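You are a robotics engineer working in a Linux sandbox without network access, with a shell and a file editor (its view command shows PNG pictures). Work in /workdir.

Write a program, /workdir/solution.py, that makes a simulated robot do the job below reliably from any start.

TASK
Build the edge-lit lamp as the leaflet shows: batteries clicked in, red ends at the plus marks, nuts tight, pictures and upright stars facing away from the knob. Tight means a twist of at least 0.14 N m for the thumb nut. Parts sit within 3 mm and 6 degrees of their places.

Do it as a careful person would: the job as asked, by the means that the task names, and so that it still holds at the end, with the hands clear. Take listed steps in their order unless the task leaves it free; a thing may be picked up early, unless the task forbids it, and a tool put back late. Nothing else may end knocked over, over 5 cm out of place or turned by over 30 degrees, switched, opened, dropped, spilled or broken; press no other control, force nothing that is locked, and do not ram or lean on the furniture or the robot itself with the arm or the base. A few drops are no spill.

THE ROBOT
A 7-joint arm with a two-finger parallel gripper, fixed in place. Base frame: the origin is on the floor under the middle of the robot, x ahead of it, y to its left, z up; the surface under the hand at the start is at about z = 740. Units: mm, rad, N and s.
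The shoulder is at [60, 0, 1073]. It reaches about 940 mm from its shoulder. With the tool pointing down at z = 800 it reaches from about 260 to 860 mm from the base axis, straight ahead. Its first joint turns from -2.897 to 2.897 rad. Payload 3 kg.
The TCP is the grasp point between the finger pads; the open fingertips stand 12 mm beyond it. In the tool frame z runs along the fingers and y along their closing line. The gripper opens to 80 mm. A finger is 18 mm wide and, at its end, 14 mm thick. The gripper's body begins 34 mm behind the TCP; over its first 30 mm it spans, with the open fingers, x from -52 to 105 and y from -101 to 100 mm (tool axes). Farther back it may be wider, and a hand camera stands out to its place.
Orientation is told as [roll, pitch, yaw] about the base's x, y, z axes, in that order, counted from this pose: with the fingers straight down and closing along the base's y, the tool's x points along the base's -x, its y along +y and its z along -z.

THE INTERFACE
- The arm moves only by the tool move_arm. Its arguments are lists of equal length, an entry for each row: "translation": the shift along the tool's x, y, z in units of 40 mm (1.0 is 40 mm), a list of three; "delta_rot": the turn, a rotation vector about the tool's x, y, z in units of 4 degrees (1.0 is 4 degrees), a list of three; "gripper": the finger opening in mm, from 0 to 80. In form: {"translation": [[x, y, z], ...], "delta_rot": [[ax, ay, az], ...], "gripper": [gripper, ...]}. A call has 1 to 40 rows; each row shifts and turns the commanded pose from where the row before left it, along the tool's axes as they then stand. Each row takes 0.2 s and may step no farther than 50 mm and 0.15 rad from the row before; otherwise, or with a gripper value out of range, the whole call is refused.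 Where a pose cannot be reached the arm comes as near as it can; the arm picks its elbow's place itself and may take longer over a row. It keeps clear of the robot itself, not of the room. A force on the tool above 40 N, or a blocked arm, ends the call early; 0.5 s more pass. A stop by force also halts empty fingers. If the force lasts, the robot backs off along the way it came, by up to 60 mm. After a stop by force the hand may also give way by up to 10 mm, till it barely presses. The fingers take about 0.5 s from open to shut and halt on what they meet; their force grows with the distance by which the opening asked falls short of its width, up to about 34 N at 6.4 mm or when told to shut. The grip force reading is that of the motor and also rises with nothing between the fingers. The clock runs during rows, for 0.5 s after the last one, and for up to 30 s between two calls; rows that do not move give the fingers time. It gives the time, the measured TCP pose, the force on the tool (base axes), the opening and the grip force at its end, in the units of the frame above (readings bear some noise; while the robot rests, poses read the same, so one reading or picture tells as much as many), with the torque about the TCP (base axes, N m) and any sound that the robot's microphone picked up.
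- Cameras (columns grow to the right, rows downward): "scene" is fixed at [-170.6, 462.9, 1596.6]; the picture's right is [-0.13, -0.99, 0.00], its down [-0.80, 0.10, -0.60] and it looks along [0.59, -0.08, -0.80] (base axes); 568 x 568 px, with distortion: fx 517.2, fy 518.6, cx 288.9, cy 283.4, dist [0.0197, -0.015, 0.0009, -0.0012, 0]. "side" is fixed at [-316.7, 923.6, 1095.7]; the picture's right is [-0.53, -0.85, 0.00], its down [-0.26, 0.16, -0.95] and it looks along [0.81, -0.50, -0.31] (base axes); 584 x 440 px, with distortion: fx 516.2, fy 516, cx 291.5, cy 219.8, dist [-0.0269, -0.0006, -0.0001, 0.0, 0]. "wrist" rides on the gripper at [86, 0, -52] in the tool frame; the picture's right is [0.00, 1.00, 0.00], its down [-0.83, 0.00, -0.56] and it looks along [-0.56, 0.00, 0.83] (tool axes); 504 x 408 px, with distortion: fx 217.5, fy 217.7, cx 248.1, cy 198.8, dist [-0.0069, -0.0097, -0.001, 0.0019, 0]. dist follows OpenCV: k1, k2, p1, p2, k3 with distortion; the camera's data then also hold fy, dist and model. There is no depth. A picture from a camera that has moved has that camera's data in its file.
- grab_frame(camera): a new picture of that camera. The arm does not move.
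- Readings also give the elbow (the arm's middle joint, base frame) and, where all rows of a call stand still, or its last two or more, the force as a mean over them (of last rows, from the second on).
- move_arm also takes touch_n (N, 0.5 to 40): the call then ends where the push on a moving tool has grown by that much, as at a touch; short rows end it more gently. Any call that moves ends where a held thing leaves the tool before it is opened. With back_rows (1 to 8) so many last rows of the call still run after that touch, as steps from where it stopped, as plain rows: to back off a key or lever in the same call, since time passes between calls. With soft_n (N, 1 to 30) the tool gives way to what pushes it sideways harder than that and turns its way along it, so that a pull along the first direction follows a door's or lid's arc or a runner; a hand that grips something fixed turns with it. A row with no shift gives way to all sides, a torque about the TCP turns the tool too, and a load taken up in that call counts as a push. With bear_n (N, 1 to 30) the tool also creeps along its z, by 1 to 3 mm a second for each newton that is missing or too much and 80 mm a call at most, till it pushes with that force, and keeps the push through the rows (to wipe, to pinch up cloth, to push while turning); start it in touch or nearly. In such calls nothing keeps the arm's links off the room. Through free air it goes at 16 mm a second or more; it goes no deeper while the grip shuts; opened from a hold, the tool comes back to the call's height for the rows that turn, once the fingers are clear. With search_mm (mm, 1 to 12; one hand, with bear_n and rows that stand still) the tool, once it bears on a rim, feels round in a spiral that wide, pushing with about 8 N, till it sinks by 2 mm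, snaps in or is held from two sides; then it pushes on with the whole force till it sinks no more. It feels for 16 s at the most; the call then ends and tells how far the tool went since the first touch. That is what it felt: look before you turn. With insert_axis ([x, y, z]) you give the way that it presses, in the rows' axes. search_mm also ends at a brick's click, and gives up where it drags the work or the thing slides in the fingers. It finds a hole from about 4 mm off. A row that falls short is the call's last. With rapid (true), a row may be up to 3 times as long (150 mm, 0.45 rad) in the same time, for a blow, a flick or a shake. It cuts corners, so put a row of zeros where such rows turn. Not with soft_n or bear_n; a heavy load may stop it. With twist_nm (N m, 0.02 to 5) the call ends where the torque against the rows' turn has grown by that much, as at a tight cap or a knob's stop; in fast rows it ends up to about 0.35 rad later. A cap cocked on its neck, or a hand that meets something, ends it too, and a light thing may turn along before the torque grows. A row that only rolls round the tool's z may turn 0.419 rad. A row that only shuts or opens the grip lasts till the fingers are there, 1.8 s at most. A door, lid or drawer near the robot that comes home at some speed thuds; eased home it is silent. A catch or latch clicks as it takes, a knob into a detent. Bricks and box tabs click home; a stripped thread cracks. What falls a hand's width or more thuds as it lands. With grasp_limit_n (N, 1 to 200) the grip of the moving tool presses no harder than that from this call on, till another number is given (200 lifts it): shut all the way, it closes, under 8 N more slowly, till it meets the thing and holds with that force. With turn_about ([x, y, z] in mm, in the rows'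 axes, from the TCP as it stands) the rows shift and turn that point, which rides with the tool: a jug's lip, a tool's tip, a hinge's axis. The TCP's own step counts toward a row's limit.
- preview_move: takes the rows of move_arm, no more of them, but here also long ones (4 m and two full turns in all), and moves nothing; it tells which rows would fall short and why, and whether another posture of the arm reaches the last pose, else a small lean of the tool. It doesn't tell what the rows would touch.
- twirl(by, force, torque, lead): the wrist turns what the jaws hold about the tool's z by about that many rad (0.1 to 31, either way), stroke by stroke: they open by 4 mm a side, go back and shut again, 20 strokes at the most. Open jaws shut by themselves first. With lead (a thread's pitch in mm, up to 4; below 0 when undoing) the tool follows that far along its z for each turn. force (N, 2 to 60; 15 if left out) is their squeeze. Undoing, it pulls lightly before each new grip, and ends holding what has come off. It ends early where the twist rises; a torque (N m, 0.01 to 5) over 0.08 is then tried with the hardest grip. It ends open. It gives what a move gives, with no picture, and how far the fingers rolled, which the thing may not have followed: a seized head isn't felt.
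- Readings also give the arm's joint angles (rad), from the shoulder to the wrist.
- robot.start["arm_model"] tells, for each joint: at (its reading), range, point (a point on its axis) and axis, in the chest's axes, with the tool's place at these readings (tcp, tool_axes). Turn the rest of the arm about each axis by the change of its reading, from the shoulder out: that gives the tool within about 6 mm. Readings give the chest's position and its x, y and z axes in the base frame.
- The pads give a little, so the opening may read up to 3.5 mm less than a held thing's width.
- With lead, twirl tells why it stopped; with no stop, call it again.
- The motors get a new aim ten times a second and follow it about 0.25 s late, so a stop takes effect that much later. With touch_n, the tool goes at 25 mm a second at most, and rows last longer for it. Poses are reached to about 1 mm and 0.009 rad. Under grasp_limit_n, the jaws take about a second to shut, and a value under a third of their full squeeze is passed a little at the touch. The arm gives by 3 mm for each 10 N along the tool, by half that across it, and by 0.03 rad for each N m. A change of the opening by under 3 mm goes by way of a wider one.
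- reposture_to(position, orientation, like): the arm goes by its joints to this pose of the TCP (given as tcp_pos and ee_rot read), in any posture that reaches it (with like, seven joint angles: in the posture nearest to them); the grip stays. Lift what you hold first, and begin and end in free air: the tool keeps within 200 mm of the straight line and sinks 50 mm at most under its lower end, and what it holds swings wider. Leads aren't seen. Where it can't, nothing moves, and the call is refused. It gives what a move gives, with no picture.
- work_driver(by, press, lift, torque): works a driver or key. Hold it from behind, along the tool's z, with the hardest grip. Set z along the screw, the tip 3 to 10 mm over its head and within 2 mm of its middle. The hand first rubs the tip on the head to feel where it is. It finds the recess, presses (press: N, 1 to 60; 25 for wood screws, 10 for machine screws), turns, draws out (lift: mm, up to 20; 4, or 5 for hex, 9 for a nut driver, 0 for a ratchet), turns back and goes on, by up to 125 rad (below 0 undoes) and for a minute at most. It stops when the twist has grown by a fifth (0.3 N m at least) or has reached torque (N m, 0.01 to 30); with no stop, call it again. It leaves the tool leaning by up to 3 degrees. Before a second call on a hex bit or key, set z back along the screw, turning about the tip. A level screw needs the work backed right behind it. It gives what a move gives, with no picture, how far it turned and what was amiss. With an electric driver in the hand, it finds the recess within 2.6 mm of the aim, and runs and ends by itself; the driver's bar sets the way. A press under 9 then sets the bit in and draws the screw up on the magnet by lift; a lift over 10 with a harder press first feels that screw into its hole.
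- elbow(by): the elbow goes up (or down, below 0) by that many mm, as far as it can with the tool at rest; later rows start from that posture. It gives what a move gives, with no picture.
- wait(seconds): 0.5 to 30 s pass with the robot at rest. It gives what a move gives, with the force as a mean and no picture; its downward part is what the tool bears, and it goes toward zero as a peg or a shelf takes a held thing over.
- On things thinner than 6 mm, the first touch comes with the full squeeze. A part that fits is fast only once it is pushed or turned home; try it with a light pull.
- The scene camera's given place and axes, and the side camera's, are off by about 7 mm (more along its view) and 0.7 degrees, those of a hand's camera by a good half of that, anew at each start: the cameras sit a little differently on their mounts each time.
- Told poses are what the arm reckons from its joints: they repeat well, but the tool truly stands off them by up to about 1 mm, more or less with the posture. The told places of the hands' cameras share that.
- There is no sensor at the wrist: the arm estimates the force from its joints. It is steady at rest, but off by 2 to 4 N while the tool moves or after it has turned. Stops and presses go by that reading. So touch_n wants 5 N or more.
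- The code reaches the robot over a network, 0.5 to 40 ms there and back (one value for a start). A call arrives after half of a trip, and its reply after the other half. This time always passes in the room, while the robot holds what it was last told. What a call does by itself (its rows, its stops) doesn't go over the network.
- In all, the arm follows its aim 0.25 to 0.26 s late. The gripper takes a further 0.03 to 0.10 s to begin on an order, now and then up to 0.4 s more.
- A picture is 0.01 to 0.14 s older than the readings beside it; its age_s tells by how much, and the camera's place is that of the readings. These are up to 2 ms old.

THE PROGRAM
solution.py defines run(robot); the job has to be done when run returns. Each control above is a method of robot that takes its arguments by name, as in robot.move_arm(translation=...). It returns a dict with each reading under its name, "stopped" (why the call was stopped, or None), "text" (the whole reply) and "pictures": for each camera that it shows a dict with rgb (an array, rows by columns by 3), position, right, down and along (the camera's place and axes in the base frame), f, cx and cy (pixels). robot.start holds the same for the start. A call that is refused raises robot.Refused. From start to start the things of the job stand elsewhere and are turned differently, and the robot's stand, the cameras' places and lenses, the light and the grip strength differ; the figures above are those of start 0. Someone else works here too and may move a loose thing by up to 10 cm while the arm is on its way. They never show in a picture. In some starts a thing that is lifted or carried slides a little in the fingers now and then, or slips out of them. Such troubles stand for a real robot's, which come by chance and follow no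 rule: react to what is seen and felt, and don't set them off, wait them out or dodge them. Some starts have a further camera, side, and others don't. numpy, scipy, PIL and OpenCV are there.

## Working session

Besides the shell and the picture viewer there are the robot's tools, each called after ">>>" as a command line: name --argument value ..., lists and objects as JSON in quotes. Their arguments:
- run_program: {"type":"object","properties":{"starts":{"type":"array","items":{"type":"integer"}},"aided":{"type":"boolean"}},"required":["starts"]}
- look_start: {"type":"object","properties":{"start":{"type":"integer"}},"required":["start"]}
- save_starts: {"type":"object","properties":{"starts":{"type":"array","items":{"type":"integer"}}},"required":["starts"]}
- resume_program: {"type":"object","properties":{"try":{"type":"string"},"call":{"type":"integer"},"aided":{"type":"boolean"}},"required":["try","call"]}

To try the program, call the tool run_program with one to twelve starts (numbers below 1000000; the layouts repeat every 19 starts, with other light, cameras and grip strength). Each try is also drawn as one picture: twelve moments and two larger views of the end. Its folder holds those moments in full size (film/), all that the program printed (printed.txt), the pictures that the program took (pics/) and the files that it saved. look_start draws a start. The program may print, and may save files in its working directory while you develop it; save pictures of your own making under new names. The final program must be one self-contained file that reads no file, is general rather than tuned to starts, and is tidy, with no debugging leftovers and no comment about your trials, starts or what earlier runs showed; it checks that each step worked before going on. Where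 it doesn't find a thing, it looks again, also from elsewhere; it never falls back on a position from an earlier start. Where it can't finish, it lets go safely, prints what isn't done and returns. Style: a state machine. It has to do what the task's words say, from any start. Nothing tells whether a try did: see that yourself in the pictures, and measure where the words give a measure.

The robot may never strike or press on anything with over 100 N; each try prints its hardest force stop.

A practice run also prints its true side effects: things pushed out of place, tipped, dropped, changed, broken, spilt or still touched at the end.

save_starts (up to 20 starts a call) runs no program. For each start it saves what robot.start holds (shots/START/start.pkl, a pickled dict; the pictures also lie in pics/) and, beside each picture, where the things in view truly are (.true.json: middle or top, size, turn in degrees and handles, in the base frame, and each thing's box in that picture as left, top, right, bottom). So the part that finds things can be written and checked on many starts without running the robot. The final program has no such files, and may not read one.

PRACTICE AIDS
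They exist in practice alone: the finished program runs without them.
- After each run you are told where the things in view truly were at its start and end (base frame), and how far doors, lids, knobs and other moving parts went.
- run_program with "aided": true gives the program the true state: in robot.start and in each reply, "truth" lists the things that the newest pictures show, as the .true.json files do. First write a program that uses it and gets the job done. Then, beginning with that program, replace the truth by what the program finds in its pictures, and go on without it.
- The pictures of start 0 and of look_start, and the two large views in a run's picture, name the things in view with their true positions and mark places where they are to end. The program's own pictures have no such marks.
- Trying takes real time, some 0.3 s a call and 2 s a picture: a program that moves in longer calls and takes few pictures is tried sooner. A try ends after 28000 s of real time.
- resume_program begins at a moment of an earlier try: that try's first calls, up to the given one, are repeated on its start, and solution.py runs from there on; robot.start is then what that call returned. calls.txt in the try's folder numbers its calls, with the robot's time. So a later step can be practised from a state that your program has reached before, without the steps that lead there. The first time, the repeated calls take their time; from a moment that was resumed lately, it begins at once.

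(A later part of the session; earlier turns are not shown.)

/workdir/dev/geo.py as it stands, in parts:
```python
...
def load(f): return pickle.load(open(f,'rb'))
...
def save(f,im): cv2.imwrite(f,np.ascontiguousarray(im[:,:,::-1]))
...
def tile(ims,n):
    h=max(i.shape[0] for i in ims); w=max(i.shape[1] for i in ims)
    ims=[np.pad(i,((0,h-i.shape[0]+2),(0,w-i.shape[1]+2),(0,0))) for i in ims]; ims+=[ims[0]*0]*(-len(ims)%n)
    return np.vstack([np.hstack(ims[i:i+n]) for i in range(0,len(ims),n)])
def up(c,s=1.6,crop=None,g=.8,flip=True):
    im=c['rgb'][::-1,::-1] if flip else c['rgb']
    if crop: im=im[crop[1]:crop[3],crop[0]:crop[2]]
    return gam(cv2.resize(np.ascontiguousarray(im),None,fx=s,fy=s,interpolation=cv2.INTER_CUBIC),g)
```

>>> run_program --starts '[0,1,2,3,4,5,6,7,8,9,10,11]' --aided true

```text
start 0: the program ran to its end; ended at 29 s after 27 calls; force stops 0; side effects: none; picture: runs/006_start0/film.png
truly, at the start (base frame, mm): lamp base middle [530.0, 468.0, 769.0], turned -43.0 degrees; green light bar middle [279.0, 586.0, 749.0], turned -151.0 degrees; pink light bar middle [114.0, 657.0, 749.0], turned 20.0 degrees; blue light bar middle [173.0, 541.0, 749.0], turned -42.0 degrees; short panel middle [574.0, 217.0, 763.0], turned -61.0 degrees; short panel middle [613.0, 238.0, 763.0], turned -61.0 degrees; long panel middle [652.0, 259.0, 763.0], turned -61.0 degrees; star panel middle [690.0, 280.0, 763.0], turned -61.0 degrees; green pane middle [729.0, 301.0, 786.0], turned -61.0 degrees; pink pane middle [767.0, 322.0, 805.0], turned -61.0 degrees; blue pane middle [806.0, 344.0, 822.0], turned -61.0 degrees; slotted deck middle [350.0, 715.0, 773.0], turned -34.0 degrees; battery middle [417.0, 397.0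, 747.0], turned 148.0 degrees; battery middle [270.0, 373.0, 747.0], turned -49.0 degrees; battery middle [717.0, 484.0, 747.0], turned 140.0 degrees; thumb nut middle [357.0, 401.0, 747.0], turned 145.0 degrees
truly, at the end (base frame, mm): lamp base middle [530.0, 468.0, 769.0], turned -43.0 degrees; green light bar middle [279.0, 586.0, 749.0], turned -151.0 degrees; pink light bar middle [114.0, 657.0, 749.0], turned 20.0 degrees; blue light bar middle [173.0, 541.0, 749.0], turned -42.0 degrees; short panel middle [574.0, 217.0, 763.0], turned -61.0 degrees; short panel middle [613.0, 238.0, 763.0], turned -61.0 degrees; long panel middle [652.0, 259.0, 763.0], turned -61.0 degrees; star panel middle [690.0, 280.0, 763.0], turned -61.0 degrees; green pane middle [729.0, 301.0, 786.0], turned -61.0 degrees; pink pane middle [767.0, 322.0, 805.0], turned -61.0 degrees; blue pane middle [806.0, 344.0, 822.0], turned -61.0 degrees; slotted deck middle [350.0, 715.0, 773.0], turned -34.0 degrees; battery middle [417.0, 397.0, 747.0], turned 148.0 degrees; battery middle [270.0, 373.0, 747.0], turned -49.0 degrees; battery middle [717.0, 484.0, 747.0], turned 140.0 degrees; thumb nut middle [357.0, 401.0, 747.0], turned 145.0 degrees
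above [530.4 467.8 775. ] [-1.8  1.  -0.9] 0.0 None
touch [530.5 468.  762.9] [0.9 0.1 0.5] 0.0 stopped in row 1: the force on the tool changed by as much as was asked; the commanded pose now lies on the row's line, as far along as the tool got
rest [530.4 468.  762.9] [ 0.6 -0.2  0.6] 0.0 None
up10 [530.1 467.8 772.5] [ 0.7  0.1 -0.3] 0.0 None

start 1: the program ran to its end; ended at 29 s after 27 calls; force stops 0; side effects: none; picture: runs/006_start1/film.png
truly, at the start (base frame, mm): lamp base middle [606.0, 522.0, 769.0], turned -58.0 degrees; green light bar middle [273.0, 570.0, 749.0], turned -47.0 degrees; pink light bar middle [313.0, 579.0, 749.0], turned 138.0 degrees; blue light bar middle [232.0, 549.0, 749.0], turned -55.0 degrees; short panel middle [679.0, 143.0, 763.0], turned -33.0 degrees; short panel middle [703.0, 179.0, 763.0], turned -33.0 degrees; long panel middle [727.0, 216.0, 763.0], turned -33.0 degrees; star panel middle [751.0, 253.0, 763.0], turned -33.0 degrees; green pane middle [776.0, 290.0, 786.0], turned -33.0 degrees; pink pane middle [800.0, 326.0, 805.0], turned -33.0 degrees; blue pane middle [824.0, 363.0, 822.0], turned -33.0 degrees; slotted deck middle [383.0, 706.0, 773.0], turned -45.0 degrees; battery middle [479.0, 447.0, 747.0], turned -33.0 degrees; battery middle [581.0, 238.0, 747.0], turned 68.0 degrees; battery middle [515.0, 385.0, 747.0], turned 100.0 degrees; thumb nut middle [395.0, 498.0, 747.0], turned -98.0 degrees
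truly, at the end (base frame, mm): lamp base middle [606.0, 522.0, 769.0], turned -58.0 degrees; green light bar middle [273.0, 570.0, 749.0], turned -47.0 degrees; pink light bar middle [313.0, 579.0, 749.0], turned 138.0 degrees; blue light bar middle [232.0, 549.0, 749.0], turned -55.0 degrees; short panel middle [679.0, 143.0, 763.0], turned -33.0 degrees; short panel middle [703.0, 179.0, 763.0], turned -33.0 degrees; long panel middle [727.0, 216.0, 763.0], turned -33.0 degrees; star panel middle [751.0, 253.0, 763.0], turned -33.0 degrees; green pane middle [776.0, 290.0, 786.0], turned -33.0 degrees; pink pane middle [800.0, 326.0, 805.0], turned -33.0 degrees; blue pane middle [824.0, 363.0, 822.0], turned -33.0 degrees; slotted deck middle [383.0, 706.0, 773.0], turned -45.0 degrees; battery middle [479.0, 447.0, 747.0], turned -33.0 degrees; battery middle [581.0, 238.0, 747.0], turned 68.0 degrees; battery middle [515.0, 385.0, 747.0], turned 100.0 degrees; thumb nut middle [395.0, 498.0, 747.0], turned -98.0 degrees
above [605.7 522.  774.7] [3.  0.9 2. ] 0.0 None
touch [605.6 521.5 763.5] [-3.9 -1.5  0.5] 0.0 stopped in row 1: the force on the tool changed by as much as was asked; the commanded pose now lies on the row's line, as far along as the tool got
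rest [605.6 521.5 763.5] [-3.6 -1.1  0.5] 0.0 None
up10 [605.1 521.4 772.9] [-0.2  0.2 -0.9] 0.0 None

start 2: the program ran to its end; ended at 31 s after 27 calls; force stops 0; side effects: none; picture: runs/006_start2/film.png
truly, at the start (base frame, mm): lamp base middle [558.0, 546.0, 769.0], turned -53.0 degrees; green light bar middle [119.0, 637.0, 749.0], turned 132.0 degrees; pink light bar middle [225.0, 608.0, 749.0], turned -28.0 degrees; blue light bar middle [457.0, 456.0, 749.0], turned -32.0 degrees; short panel middle [614.0, 128.0, 763.0], turned -23.0 degrees; short panel middle [632.0, 168.0, 763.0], turned -23.0 degrees; long panel middle [649.0, 209.0, 763.0], turned -23.0 degrees; star panel middle [667.0, 249.0, 763.0], turned -23.0 degrees; green pane middle [684.0, 289.0, 786.0], turned -23.0 degrees; pink pane middle [702.0, 330.0, 805.0], turned -23.0 degrees; blue pane middle [719.0, 370.0, 822.0], turned -23.0 degrees; slotted deck middle [342.0, 720.0, 773.0], turned -55.0 degrees; battery middle [740.0, 455.0, 747.0], turned 150.0 degrees; battery middle [260.0, 476.0, 747.0], turned -66.0 degrees; battery middle [385.0, 399.0, 747.0], turned -128.0 degrees; thumb nut middle [368.0, 446.0, 747.0], turned -64.0 degrees
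truly, at the end (base frame, mm): lamp base middle [558.0, 546.0, 769.0], turned -53.0 degrees; green light bar middle [119.0, 637.0, 749.0], turned 132.0 degrees; pink light bar middle [225.0, 608.0, 749.0], turned -28.0 degrees; blue light bar middle [457.0, 456.0, 749.0], turned -32.0 degrees; short panel middle [614.0, 128.0, 763.0], turned -23.0 degrees; short panel middle [632.0, 168.0, 763.0], turned -23.0 degrees; long panel middle [649.0, 209.0, 763.0], turned -23.0 degrees; star panel middle [667.0, 249.0, 763.0], turned -23.0 degrees; green pane middle [684.0, 289.0, 786.0], turned -23.0 degrees; pink pane middle [702.0, 330.0, 805.0], turned -23.0 degrees; blue pane middle [719.0, 370.0, 822.0], turned -23.0 degrees; slotted deck middle [342.0, 720.0, 773.0], turned -55.0 degrees; battery middle [740.0, 455.0, 747.0], turned 150.0 degrees; battery middle [260.0, 476.0, 747.0], turned -66.0 degrees; battery middle [385.0, 399.0, 747.0], turned -128.0 degrees; thumb nut middle [368.0, 446.0, 747.0], turned -64.0 degrees
above [558.1 546.1 775. ] [ 2.8  4.1 -0.9] 0.0 None
touch [558.4 546.  763.8] [-0.1 -0.4  2.9] 0.0 stopped in row 1: the force on the tool changed by as much as was asked; the commanded pose now lies on the row's line, as far along as the tool got
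rest [558.4 546.  763.8] [-0.1 -0.2  2.8] 0.0 None
up10 [558.2 545.9 773.4] [0.7 1.2 0.4] 0.0 None

start 3: the program ran to its end; ended at 29 s after 27 calls; force stops 0; side effects: none; picture: runs/006_start3/film.png
truly, at the start (base frame, mm): lamp base middle [495.0, 646.0, 769.0], turned 47.0 degrees; green light bar middle [264.0, 688.0, 749.0], turned 136.0 degrees; pink light bar middle [111.0, 689.0, 749.0], turned 150.0 degrees; blue light bar middle [196.0, 549.0, 749.0], turned -50.0 degrees; short panel middle [565.0, 260.0, 763.0], turned -40.0 degrees; short panel middle [593.0, 294.0, 763.0], turned -40.0 degrees; long panel middle [621.0, 327.0, 763.0], turned -40.0 degrees; star panel middle [650.0, 361.0, 763.0], turned -40.0 degrees; green pane middle [678.0, 395.0, 786.0], turned -40.0 degrees; pink pane middle [706.0, 428.0, 805.0], turned -40.0 degrees; blue pane middle [735.0, 462.0, 822.0], turned -40.0 degrees; slotted deck middle [294.0, 829.0, 773.0], turned -49.0 degrees; battery middle [199.0, 677.0, 747.0], turned -27.0 degrees; battery middle [584.0, 490.0, 747.0], turned 145.0 degrees; battery middle [598.0, 546.0, 747.0], turned -175.0 degrees; thumb nut middle [251.0, 634.0, 747.0], turned 52.0 degrees
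truly, at the end (base frame, mm): lamp base middle [495.0, 646.0, 769.0], turned 47.0 degrees; green light bar middle [264.0, 688.0, 749.0], turned 136.0 degrees; pink light bar middle [111.0, 689.0, 749.0], turned 150.0 degrees; blue light bar middle [196.0, 549.0, 749.0], turned -50.0 degrees; short panel middle [565.0, 260.0, 763.0], turned -40.0 degrees; short panel middle [593.0, 294.0, 763.0], turned -40.0 degrees; long panel middle [621.0, 327.0, 763.0], turned -40.0 degrees; star panel middle [650.0, 361.0, 763.0], turned -40.0 degrees; green pane middle [678.0, 395.0, 786.0], turned -40.0 degrees; pink pane middle [706.0, 428.0, 805.0], turned -40.0 degrees; blue pane middle [735.0, 462.0, 822.0], turned -40.0 degrees; slotted deck middle [294.0, 829.0, 773.0], turned -49.0 degrees; battery middle [199.0, 677.0, 747.0], turned -27.0 degrees; battery middle [584.0, 490.0, 747.0], turned 145.0 degrees; battery middle [598.0, 546.0, 747.0], turned -175.0 degrees; thumb nut middle [251.0, 634.0, 747.0], turned 52.0 degrees
above [489.3 639.  774. ] [ 5.1 -4.4 -4.8] 0.0 None
touch [490.1 639.  763.4] [0.6 1.7 0.5] 0.0 stopped in row 1: the force on the tool changed by as much as was asked; the commanded pose now lies on the row's line, as far along as the tool got
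rest [490.  638.9 763.4] [0.7 2.  0.4] 0.0 None
up10 [489.5 638.9 773. ] [ 1.   1.8 -0.8] 0.0 None

start 4: the program ran to its end; ended at 29 s after 27 calls; force stops 1, the hardest at 40 N; side effects: none; picture: runs/006_start4/film.png
truly, at the start (base frame, mm): lamp base middle [409.0, 551.0, 769.0], turned 137.0 degrees; green light bar middle [86.0, 622.0, 749.0], turned -35.0 degrees; pink light bar middle [120.0, 673.0, 749.0], turned -45.0 degrees; blue light bar middle [74.0, 562.0, 749.0], turned -45.0 degrees; short panel middle [526.0, 222.0, 763.0], turned -42.0 degrees; short panel middle [555.0, 255.0, 763.0], turned -42.0 degrees; long panel middle [585.0, 287.0, 763.0], turned -42.0 degrees; star panel middle [614.0, 320.0, 763.0], turned -42.0 degrees; green pane middle [644.0, 352.0, 786.0], turned -42.0 degrees; pink pane middle [674.0, 385.0, 805.0], turned -42.0 degrees; blue pane middle [703.0, 418.0, 822.0], turned -42.0 degrees; slotted deck middle [232.0, 752.0, 773.0], turned -34.0 degrees; battery middle [540.0, 456.0, 747.0], turned -167.0 degrees; battery middle [428.0, 217.0, 747.0], turned 140.0 degrees; battery middle [356.0, 236.0, 747.0], turned 173.0 degrees; thumb nut middle [212.0, 556.0, 747.0], turned -163.0 degrees
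truly, at the end (base frame, mm): lamp base middle [409.0, 551.0, 769.0], turned 137.0 degrees; green light bar middle [86.0, 622.0, 749.0], turned -35.0 degrees; pink light bar middle [120.0, 673.0, 749.0], turned -45.0 degrees; blue light bar middle [74.0, 562.0, 749.0], turned -45.0 degrees; short panel middle [526.0, 222.0, 763.0], turned -42.0 degrees; short panel middle [555.0, 255.0, 763.0], turned -42.0 degrees; long panel middle [585.0, 287.0, 763.0], turned -42.0 degrees; star panel middle [614.0, 320.0, 763.0], turned -42.0 degrees; green pane middle [644.0, 352.0, 786.0], turned -42.0 degrees; pink pane middle [674.0, 385.0, 805.0], turned -42.0 degrees; blue pane middle [703.0, 418.0, 822.0], turned -42.0 degrees; slotted deck middle [232.0, 752.0, 773.0], turned -34.0 degrees; battery middle [540.0, 456.0, 747.0], turned -167.0 degrees; battery middle [428.0, 217.0, 747.0], turned 140.0 degrees; battery middle [356.0, 236.0, 747.0], turned 173.0 degrees; thumb nut middle [212.0, 556.0, 747.0], turned -163.0 degrees
above [409.2 550.8 775.3] [1.  3.  1.6] 0.0 None
touch [409.4 551.1 763. ] [-0.4  0.6  0.3] 0.0 stopped in row 1: the force on the tool passed its limit at 40 N (the readings are from after the stop); the commanded pose is now the measured one
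rest [409.3 551.  763.2] [-1.1  0.8  0.5] 0.0 None
up10 [409.3 551.1 772.8] [-0.7  0.4  0.2] 0.0 None

start 5: the program ran to its end; ended at 30 s after 27 calls; force stops 0; side effects: none; picture: runs/006_start5/film.png
truly, at the start (base frame, mm): lamp base middle [580.0, 474.0, 769.0], turned -45.0 degrees; green light bar middle [264.0, 566.0, 749.0], turned -41.0 degrees; pink light bar middle [347.0, 469.0, 749.0], turned 38.0 degrees; blue light bar middle [329.0, 609.0, 749.0], turned 139.0 degrees; short panel middle [618.0, 199.0, 763.0], turned -55.0 degrees; short panel middle [654.0, 224.0, 763.0], turned -55.0 degrees; long panel middle [690.0, 249.0, 763.0], turned -55.0 degrees; star panel middle [726.0, 275.0, 763.0], turned -55.0 degrees; green pane middle [761.0, 300.0, 786.0], turned -55.0 degrees; pink pane middle [797.0, 326.0, 805.0], turned -55.0 degrees; blue pane middle [833.0, 351.0, 822.0], turned -55.0 degrees; slotted deck middle [420.0, 730.0, 773.0], turned -61.0 degrees; battery middle [493.0, 366.0, 747.0], turned 154.0 degrees; battery middle [704.0, 538.0, 747.0], turned 174.0 degrees; battery middle [361.0, 384.0, 747.0], turned -56.0 degrees; thumb nut middle [239.0, 503.0, 747.0], turned 108.0 degrees
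truly, at the end (base frame, mm): lamp base middle [580.0, 474.0, 769.0], turned -45.0 degrees; green light bar middle [264.0, 566.0, 749.0], turned -41.0 degrees; pink light bar middle [347.0, 469.0, 749.0], turned 38.0 degrees; blue light bar middle [329.0, 609.0, 749.0], turned 139.0 degrees; short panel middle [618.0, 199.0, 763.0], turned -55.0 degrees; short panel middle [654.0, 224.0, 763.0], turned -55.0 degrees; long panel middle [690.0, 249.0, 763.0], turned -55.0 degrees; star panel middle [726.0, 275.0, 763.0], turned -55.0 degrees; green pane middle [761.0, 300.0, 786.0], turned -55.0 degrees; pink pane middle [797.0, 326.0, 805.0], turned -55.0 degrees; blue pane middle [833.0, 351.0, 822.0], turned -55.0 degrees; slotted deck middle [420.0, 730.0, 773.0], turned -61.0 degrees; battery middle [493.0, 366.0, 747.0], turned 154.0 degrees; battery middle [704.0, 538.0, 747.0], turned 174.0 degrees; battery middle [361.0, 384.0, 747.0], turned -56.0 degrees; thumb nut middle [239.0, 503.0, 747.0], turned 108.0 degrees
above [579.5 474.6 775.6] [-1.6  1.4  0.9] 0.0 None
touch [579.4 474.7 762.8] [ 0.8 -1.   0.7] 0.0 stopped in row 1: the force on the tool changed by as much as was asked; the commanded pose now lies on the row's line, as far along as the tool got
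rest [579.6 474.7 762.8] [ 1.3 -0.3 -0.4] 0.0 None
up10 [580.1 474.  772.7] [ 0.4 -0.1  1. ] 0.0 None

start 6: the program ran to its end; ended at 28 s after 27 calls; force stops 0; side effects: none; picture: runs/006_start6/film.png
truly, at the start (base frame, mm): lamp base middle [216.0, 688.0, 769.0], turned -22.0 degrees; green light bar middle [-63.0, 504.0, 749.0], turned 6.0 degrees; pink light bar middle [69.0, 440.0, 749.0], turned -17.0 degrees; blue light bar middle [-120.0, 442.0, 749.0], turned -178.0 degrees; short panel middle [469.0, 480.0, 763.0], turned -3.0 degrees; short panel middle [472.0, 524.0, 763.0], turned -3.0 degrees; long panel middle [474.0, 567.0, 763.0], turned -3.0 degrees; star panel middle [477.0, 611.0, 763.0], turned -3.0 degrees; green pane middle [479.0, 655.0, 786.0], turned -3.0 degrees; pink pane middle [481.0, 699.0, 805.0], turned -3.0 degrees; blue pane middle [484.0, 743.0, 822.0], turned -3.0 degrees; slotted deck middle [-79.0, 723.0, 773.0], turned 0.0 degrees; battery middle [352.0, 403.0, 747.0], turned 158.0 degrees; battery middle [-15.0, 584.0, 747.0], turned -96.0 degrees; battery middle [53.0, 579.0, 747.0], turned -108.0 degrees; thumb nut middle [156.0, 414.0, 747.0], turned -15.0 degrees
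truly, at the end (base frame, mm): lamp base middle [216.0, 688.0, 769.0], turned -22.0 degrees; green light bar middle [-63.0, 504.0, 749.0], turned 6.0 degrees; pink light bar middle [69.0, 440.0, 749.0], turned -17.0 degrees; blue light bar middle [-120.0, 442.0, 749.0], turned -178.0 degrees; short panel middle [469.0, 480.0, 763.0], turned -3.0 degrees; short panel middle [472.0, 524.0, 763.0], turned -3.0 degrees; long panel middle [474.0, 567.0, 763.0], turned -3.0 degrees; star panel middle [477.0, 611.0, 763.0], turned -3.0 degrees; green pane middle [479.0, 655.0, 786.0], turned -3.0 degrees; pink pane middle [481.0, 699.0, 805.0], turned -3.0 degrees; blue pane middle [484.0, 743.0, 822.0], turned -3.0 degrees; slotted deck middle [-79.0, 723.0, 773.0], turned 0.0 degrees; battery middle [352.0, 403.0, 747.0], turned 158.0 degrees; battery middle [-15.0, 584.0, 747.0], turned -96.0 degrees; battery middle [53.0, 579.0, 747.0], turned -108.0 degrees; thumb nut middle [156.0, 414.0, 747.0], turned -15.0 degrees
above [216.4 688.4 775.9] [ 4.4  6.  -2.9] 0.0 None
touch [215.8 687.6 764.2] [-0.7 -1.5  2.2] 0.0 stopped in row 1: the force on the tool changed by as much as was asked; the commanded pose now lies on the row's line, as far along as the tool got
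rest [216.  687.7 764.2] [-0.6 -0.5  1.2] 0.0 None
up10 [216.1 688.2 774.3] [ 1.3 -2.8  0.2] 0.0 None

start 7: the program ran to its end; ended at 29 s after 27 calls; force stops 0; side effects: none; picture: runs/006_start7/film.png
truly, at the start (base frame, mm): lamp base middle [561.0, 531.0, 769.0], turned 141.0 degrees; green light bar middle [184.0, 641.0, 749.0], turned 139.0 degrees; pink light bar middle [568.0, 702.0, 749.0], turned 135.0 degrees; blue light bar middle [282.0, 552.0, 749.0], turned -75.0 degrees; short panel middle [606.0, 203.0, 763.0], turned -43.0 degrees; short panel middle [636.0, 235.0, 763.0], turned -43.0 degrees; long panel middle [666.0, 267.0, 763.0], turned -43.0 degrees; star panel middle [696.0, 299.0, 763.0], turned -43.0 degrees; green pane middle [726.0, 331.0, 786.0], turned -43.0 degrees; pink pane middle [756.0, 363.0, 805.0], turned -43.0 degrees; blue pane middle [786.0, 395.0, 822.0], turned -43.0 degrees; slotted deck middle [349.0, 705.0, 773.0], turned -53.0 degrees; battery middle [575.0, 156.0, 747.0], turned -76.0 degrees; battery middle [822.0, 293.0, 747.0], turned -153.0 degrees; battery middle [696.0, 428.0, 747.0], turned -118.0 degrees; thumb nut middle [364.0, 448.0, 747.0], turned -110.0 degrees
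truly, at the end (base frame, mm): lamp base middle [561.0, 531.0, 769.0], turned 141.0 degrees; green light bar middle [184.0, 641.0, 749.0], turned 139.0 degrees; pink light bar middle [568.0, 702.0, 749.0], turned 135.0 degrees; blue light bar middle [282.0, 552.0, 749.0], turned -75.0 degrees; short panel middle [606.0, 203.0, 763.0], turned -43.0 degrees; short panel middle [636.0, 235.0, 763.0], turned -43.0 degrees; long panel middle [666.0, 267.0, 763.0], turned -43.0 degrees; star panel middle [696.0, 299.0, 763.0], turned -43.0 degrees; green pane middle [726.0, 331.0, 786.0], turned -43.0 degrees; pink pane middle [756.0, 363.0, 805.0], turned -43.0 degrees; blue pane middle [786.0, 395.0, 822.0], turned -43.0 degrees; slotted deck middle [349.0, 705.0, 773.0], turned -53.0 degrees; battery middle [575.0, 156.0, 747.0], turned -76.0 degrees; battery middle [822.0, 293.0, 747.0], turned -153.0 degrees; battery middle [696.0, 428.0, 747.0], turned -118.0 degrees; thumb nut middle [364.0, 448.0, 747.0], turned -110.0 degrees
above [560.7 530.8 774.9] [ 4.2 -4.5 -0.3] 0.0 None
touch [560.7 531.3 763.2] [-2.  -1.   0.8] 0.0 stopped in row 1: the force on the tool changed by as much as was asked; the commanded pose now lies on the row's line, as far along as the tool got
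rest [560.7 531.3 763.3] [-1.6 -0.8  0.3] 0.0 None
up10 [560.6 531.3 773. ] [-0.9 -0.2  0.8] 0.0 None

start 8: the program ran to its end; ended at 31 s after 27 calls; force stops 1, the hardest at 40 N; side effects: none; picture: runs/006_start8/film.png
truly, at the start (base frame, mm): lamp base middle [528.0, 546.0, 769.0], turned -49.0 degrees; green light bar middle [222.0, 622.0, 749.0], turned -20.0 degrees; pink light bar middle [388.0, 627.0, 749.0], turned -137.0 degrees; blue light bar middle [155.0, 529.0, 749.0], turned -56.0 degrees; short panel middle [549.0, 209.0, 763.0], turned -48.0 degrees; short panel middle [581.0, 239.0, 763.0], turned -48.0 degrees; long panel middle [614.0, 268.0, 763.0], turned -48.0 degrees; star panel middle [646.0, 298.0, 763.0], turned -48.0 degrees; green pane middle [679.0, 328.0, 786.0], turned -48.0 degrees; pink pane middle [711.0, 357.0, 805.0], turned -48.0 degrees; blue pane middle [744.0, 387.0, 822.0], turned -48.0 degrees; slotted deck middle [324.0, 782.0, 773.0], turned -53.0 degrees; battery middle [365.0, 345.0, 747.0], turned -168.0 degrees; battery middle [437.0, 292.0, 752.0], turned 144.0 degrees; battery middle [392.0, 402.0, 747.0], turned 124.0 degrees; thumb nut middle [351.0, 472.0, 747.0], turned -116.0 degrees
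truly, at the end (base frame, mm): lamp base middle [528.0, 546.0, 769.0], turned -49.0 degrees; green light bar middle [222.0, 622.0, 749.0], turned -20.0 degrees; pink light bar middle [388.0, 627.0, 749.0], turned -137.0 degrees; blue light bar middle [155.0, 529.0, 749.0], turned -56.0 degrees; short panel middle [549.0, 209.0, 763.0], turned -48.0 degrees; short panel middle [581.0, 239.0, 763.0], turned -48.0 degrees; long panel middle [614.0, 268.0, 763.0], turned -48.0 degrees; star panel middle [646.0, 298.0, 763.0], turned -48.0 degrees; green pane middle [679.0, 328.0, 786.0], turned -48.0 degrees; pink pane middle [711.0, 357.0, 805.0], turned -48.0 degrees; blue pane middle [744.0, 387.0, 822.0], turned -48.0 degrees; slotted deck middle [324.0, 782.0, 773.0], turned -53.0 degrees; battery middle [365.0, 345.0, 747.0], turned -168.0 degrees; battery middle [437.0, 292.0, 752.0], turned 144.0 degrees; battery middle [392.0, 402.0, 747.0], turned 124.0 degrees; thumb nut middle [351.0, 472.0, 747.0], turned -116.0 degrees
above [527.4 545.4 774.1] [11.4 -3.6 -0.1] 0.0 None
touch [528.  545.7 763.6] [-0.1 -0.2  1.9] 0.0 stopped in row 1: the force on the tool passed its limit at 40 N (the readings are from after the stop); the commanded pose is now the measured one
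rest [527.9 545.8 763.6] [-0.3 -0.3  1.7] 0.0 None
up10 [527.5 545.5 772.9] [-0.5  1.3  0.7] 0.0 None

start 9: the program ran to its end; ended at 30 s after 27 calls; force stops 0; side effects: none; picture: runs/006_start9/film.png
truly, at the start (base frame, mm): lamp base middle [549.0, 487.0, 769.0], turned -41.0 degrees; green light bar middle [295.0, 557.0, 749.0], turned -72.0 degrees; pink light bar middle [100.0, 552.0, 749.0], turned 133.0 degrees; blue light bar middle [175.0, 596.0, 749.0], turned -171.0 degrees; short panel middle [633.0, 179.0, 763.0], turned -40.0 degrees; short panel middle [661.0, 213.0, 763.0], turned -40.0 degrees; long panel middle [689.0, 246.0, 763.0], turned -40.0 degrees; star panel middle [718.0, 280.0, 763.0], turned -40.0 degrees; green pane middle [746.0, 314.0, 786.0], turned -40.0 degrees; pink pane middle [774.0, 347.0, 805.0], turned -40.0 degrees; blue pane middle [803.0, 381.0, 822.0], turned -40.0 degrees; slotted deck middle [352.0, 724.0, 773.0], turned -55.0 degrees; battery middle [393.0, 439.0, 747.0], turned 130.0 degrees; battery middle [498.0, 243.0, 747.0], turned 24.0 degrees; battery middle [369.0, 316.0, 747.0], turned -150.0 degrees; thumb nut middle [207.0, 455.0, 747.0], turned 24.0 degrees
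truly, at the end (base frame, mm): lamp base middle [549.0, 487.0, 769.0], turned -41.0 degrees; green light bar middle [295.0, 557.0, 749.0], turned -72.0 degrees; pink light bar middle [100.0, 552.0, 749.0], turned 133.0 degrees; blue light bar middle [175.0, 596.0, 749.0], turned -171.0 degrees; short panel middle [633.0, 179.0, 763.0], turned -40.0 degrees; short panel middle [661.0, 213.0, 763.0], turned -40.0 degrees; long panel middle [689.0, 246.0, 763.0], turned -40.0 degrees; star panel middle [718.0, 280.0, 763.0], turned -40.0 degrees; green pane middle [746.0, 314.0, 786.0], turned -40.0 degrees; pink pane middle [774.0, 347.0, 805.0], turned -40.0 degrees; blue pane middle [803.0, 381.0, 822.0], turned -40.0 degrees; slotted deck middle [352.0, 724.0, 773.0], turned -55.0 degrees; battery middle [393.0, 439.0, 747.0], turned 130.0 degrees; battery middle [498.0, 243.0, 747.0], turned 24.0 degrees; battery middle [369.0, 316.0, 747.0], turned -150.0 degrees; thumb nut middle [207.0, 455.0, 747.0], turned 24.0 degrees
above [548.8 486.9 775.1] [-2.7  2.7 -1.9] 0.0 None
touch [548.7 487.1 763.2] [-0.2  0.   2. ] 0.0 stopped in row 1: the force on the tool changed by as much as was asked; the commanded pose now lies on the row's line, as far along as the tool got
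rest [548.7 487.1 763.2] [0.2 0.3 1.2] 0.0 None
up10 [548.5 487.1 772.9] [-1.3 -0.2 -0.4] 0.0 None

start 10: the program ran to its end; ended at 28 s after 27 calls; force stops 0; side effects: none; picture: runs/006_start10/film.png
truly, at the start (base frame, mm): lamp base middle [590.0, 570.0, 769.0], turned -63.0 degrees; green light bar middle [305.0, 610.0, 749.0], turned -51.0 degrees; pink light bar middle [415.0, 523.0, 749.0], turned 139.0 degrees; blue light bar middle [213.0, 599.0, 749.0], turned 132.0 degrees; short panel middle [656.0, 202.0, 763.0], turned -34.0 degrees; short panel middle [681.0, 238.0, 763.0], turned -34.0 degrees; long panel middle [705.0, 274.0, 763.0], turned -34.0 degrees; star panel middle [730.0, 311.0, 763.0], turned -34.0 degrees; green pane middle [755.0, 347.0, 786.0], turned -34.0 degrees; pink pane middle [780.0, 383.0, 805.0], turned -34.0 degrees; blue pane middle [805.0, 419.0, 822.0], turned -34.0 degrees; slotted deck middle [350.0, 756.0, 773.0], turned -53.0 degrees; battery middle [555.0, 394.0, 747.0], turned 117.0 degrees; battery middle [572.0, 324.0, 747.0], turned 56.0 degrees; battery middle [583.0, 189.0, 747.0], turned 131.0 degrees; thumb nut middle [403.0, 444.0, 747.0], turned -82.0 degrees
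truly, at the end (base frame, mm): lamp base middle [590.0, 570.0, 769.0], turned -63.0 degrees; green light bar middle [305.0, 610.0, 749.0], turned -51.0 degrees; pink light bar middle [415.0, 523.0, 749.0], turned 139.0 degrees; blue light bar middle [213.0, 599.0, 749.0], turned 132.0 degrees; short panel middle [656.0, 202.0, 763.0], turned -34.0 degrees; short panel middle [681.0, 238.0, 763.0], turned -34.0 degrees; long panel middle [705.0, 274.0, 763.0], turned -34.0 degrees; star panel middle [730.0, 311.0, 763.0], turned -34.0 degrees; green pane middle [755.0, 347.0, 786.0], turned -34.0 degrees; pink pane middle [780.0, 383.0, 805.0], turned -34.0 degrees; blue pane middle [805.0, 419.0, 822.0], turned -34.0 degrees; slotted deck middle [350.0, 756.0, 773.0], turned -53.0 degrees; battery middle [555.0, 394.0, 747.0], turned 117.0 degrees; battery middle [572.0, 324.0, 747.0], turned 56.0 degrees; battery middle [583.0, 189.0, 747.0], turned 131.0 degrees; thumb nut middle [403.0, 444.0, 747.0], turned -82.0 degrees
above [584.4 562.9 774. ] [ 0.7 -1.6 -6.1] 0.0 None
touch [585.1 563.8 763.3] [ 0.1 -2.7  1.4] 0.0 stopped in row 1: the force on the tool changed by as much as was asked; the commanded pose now lies on the row's line, as far along as the tool got
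rest [584.7 563.5 763.3] [ 0.7 -2.   1.9] 0.0 None
up10 [584.8 563.2 773.3] [ 0.8 -2.1  1.8] 0.0 None

start 11: the program ran to its end; ended at 30 s after 27 calls; force stops 0; side effects: none; picture: runs/006_start11/film.png
truly, at the start (base frame, mm): lamp base middle [503.0, 480.0, 769.0], turned -48.0 degrees; green light bar middle [190.0, 586.0, 749.0], turned -49.0 degrees; pink light bar middle [244.0, 593.0, 749.0], turned -36.0 degrees; blue light bar middle [138.0, 552.0, 749.0], turned -58.0 degrees; short panel middle [539.0, 187.0, 763.0], turned -51.0 degrees; short panel middle [573.0, 215.0, 763.0], turned -51.0 degrees; long panel middle [607.0, 243.0, 763.0], turned -51.0 degrees; star panel middle [641.0, 271.0, 763.0], turned -51.0 degrees; green pane middle [675.0, 299.0, 786.0], turned -51.0 degrees; pink pane middle [709.0, 327.0, 805.0], turned -51.0 degrees; blue pane middle [743.0, 354.0, 822.0], turned -51.0 degrees; slotted deck middle [307.0, 716.0, 773.0], turned -42.0 degrees; battery middle [448.0, 208.0, 747.0], turned 26.0 degrees; battery middle [331.0, 425.0, 747.0], turned -5.0 degrees; battery middle [612.0, 376.0, 747.0], turned 78.0 degrees; thumb nut middle [311.0, 525.0, 747.0], turned 171.0 degrees
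truly, at the end (base frame, mm): lamp base middle [503.0, 480.0, 769.0], turned -48.0 degrees; green light bar middle [190.0, 586.0, 749.0], turned -49.0 degrees; pink light bar middle [244.0, 593.0, 749.0], turned -36.0 degrees; blue light bar middle [138.0, 552.0, 749.0], turned -58.0 degrees; short panel middle [539.0, 187.0, 763.0], turned -51.0 degrees; short panel middle [573.0, 215.0, 763.0], turned -51.0 degrees; long panel middle [607.0, 243.0, 763.0], turned -51.0 degrees; star panel middle [641.0, 271.0, 763.0], turned -51.0 degrees; green pane middle [675.0, 299.0, 786.0], turned -51.0 degrees; pink pane middle [709.0, 327.0, 805.0], turned -51.0 degrees; blue pane middle [743.0, 354.0, 822.0], turned -51.0 degrees; slotted deck middle [307.0, 716.0, 773.0], turned -42.0 degrees; battery middle [448.0, 208.0, 747.0], turned 26.0 degrees; battery middle [331.0, 425.0, 747.0], turned -5.0 degrees; battery middle [612.0, 376.0, 747.0], turned 78.0 degrees; thumb nut middle [311.0, 525.0, 747.0], turned 171.0 degrees
above [503.3 480.2 774.5] [ 2.5  1.3 -3.4] 0.0 None
touch [503.2 480.4 763.5] [0.5 0.1 1.6] 0.0 stopped in row 1: the force on the tool changed by as much as was asked; the commanded pose now lies on the row's line, as far along as the tool got
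rest [503.2 480.4 763.5] [1.  0.8 0.4] 0.0 None
up10 [503.4 480.4 773.2] [ 1.2  1.2 -2.8] 0.0 None
```

```bash
cd /workdir
python - <<'E'
import sys; sys.path.insert(0,'dev')
from geo import *
ims=[]
for i in (7,3,5):
    for n in ('s0','s1','s2'): ims.append(up(load(f'runs/006_start{i}/{n}.pkl'),1.0,g=1,flip=False))
save('pics/a.png',tile(ims,3))
E
```

```text
(no output)
```

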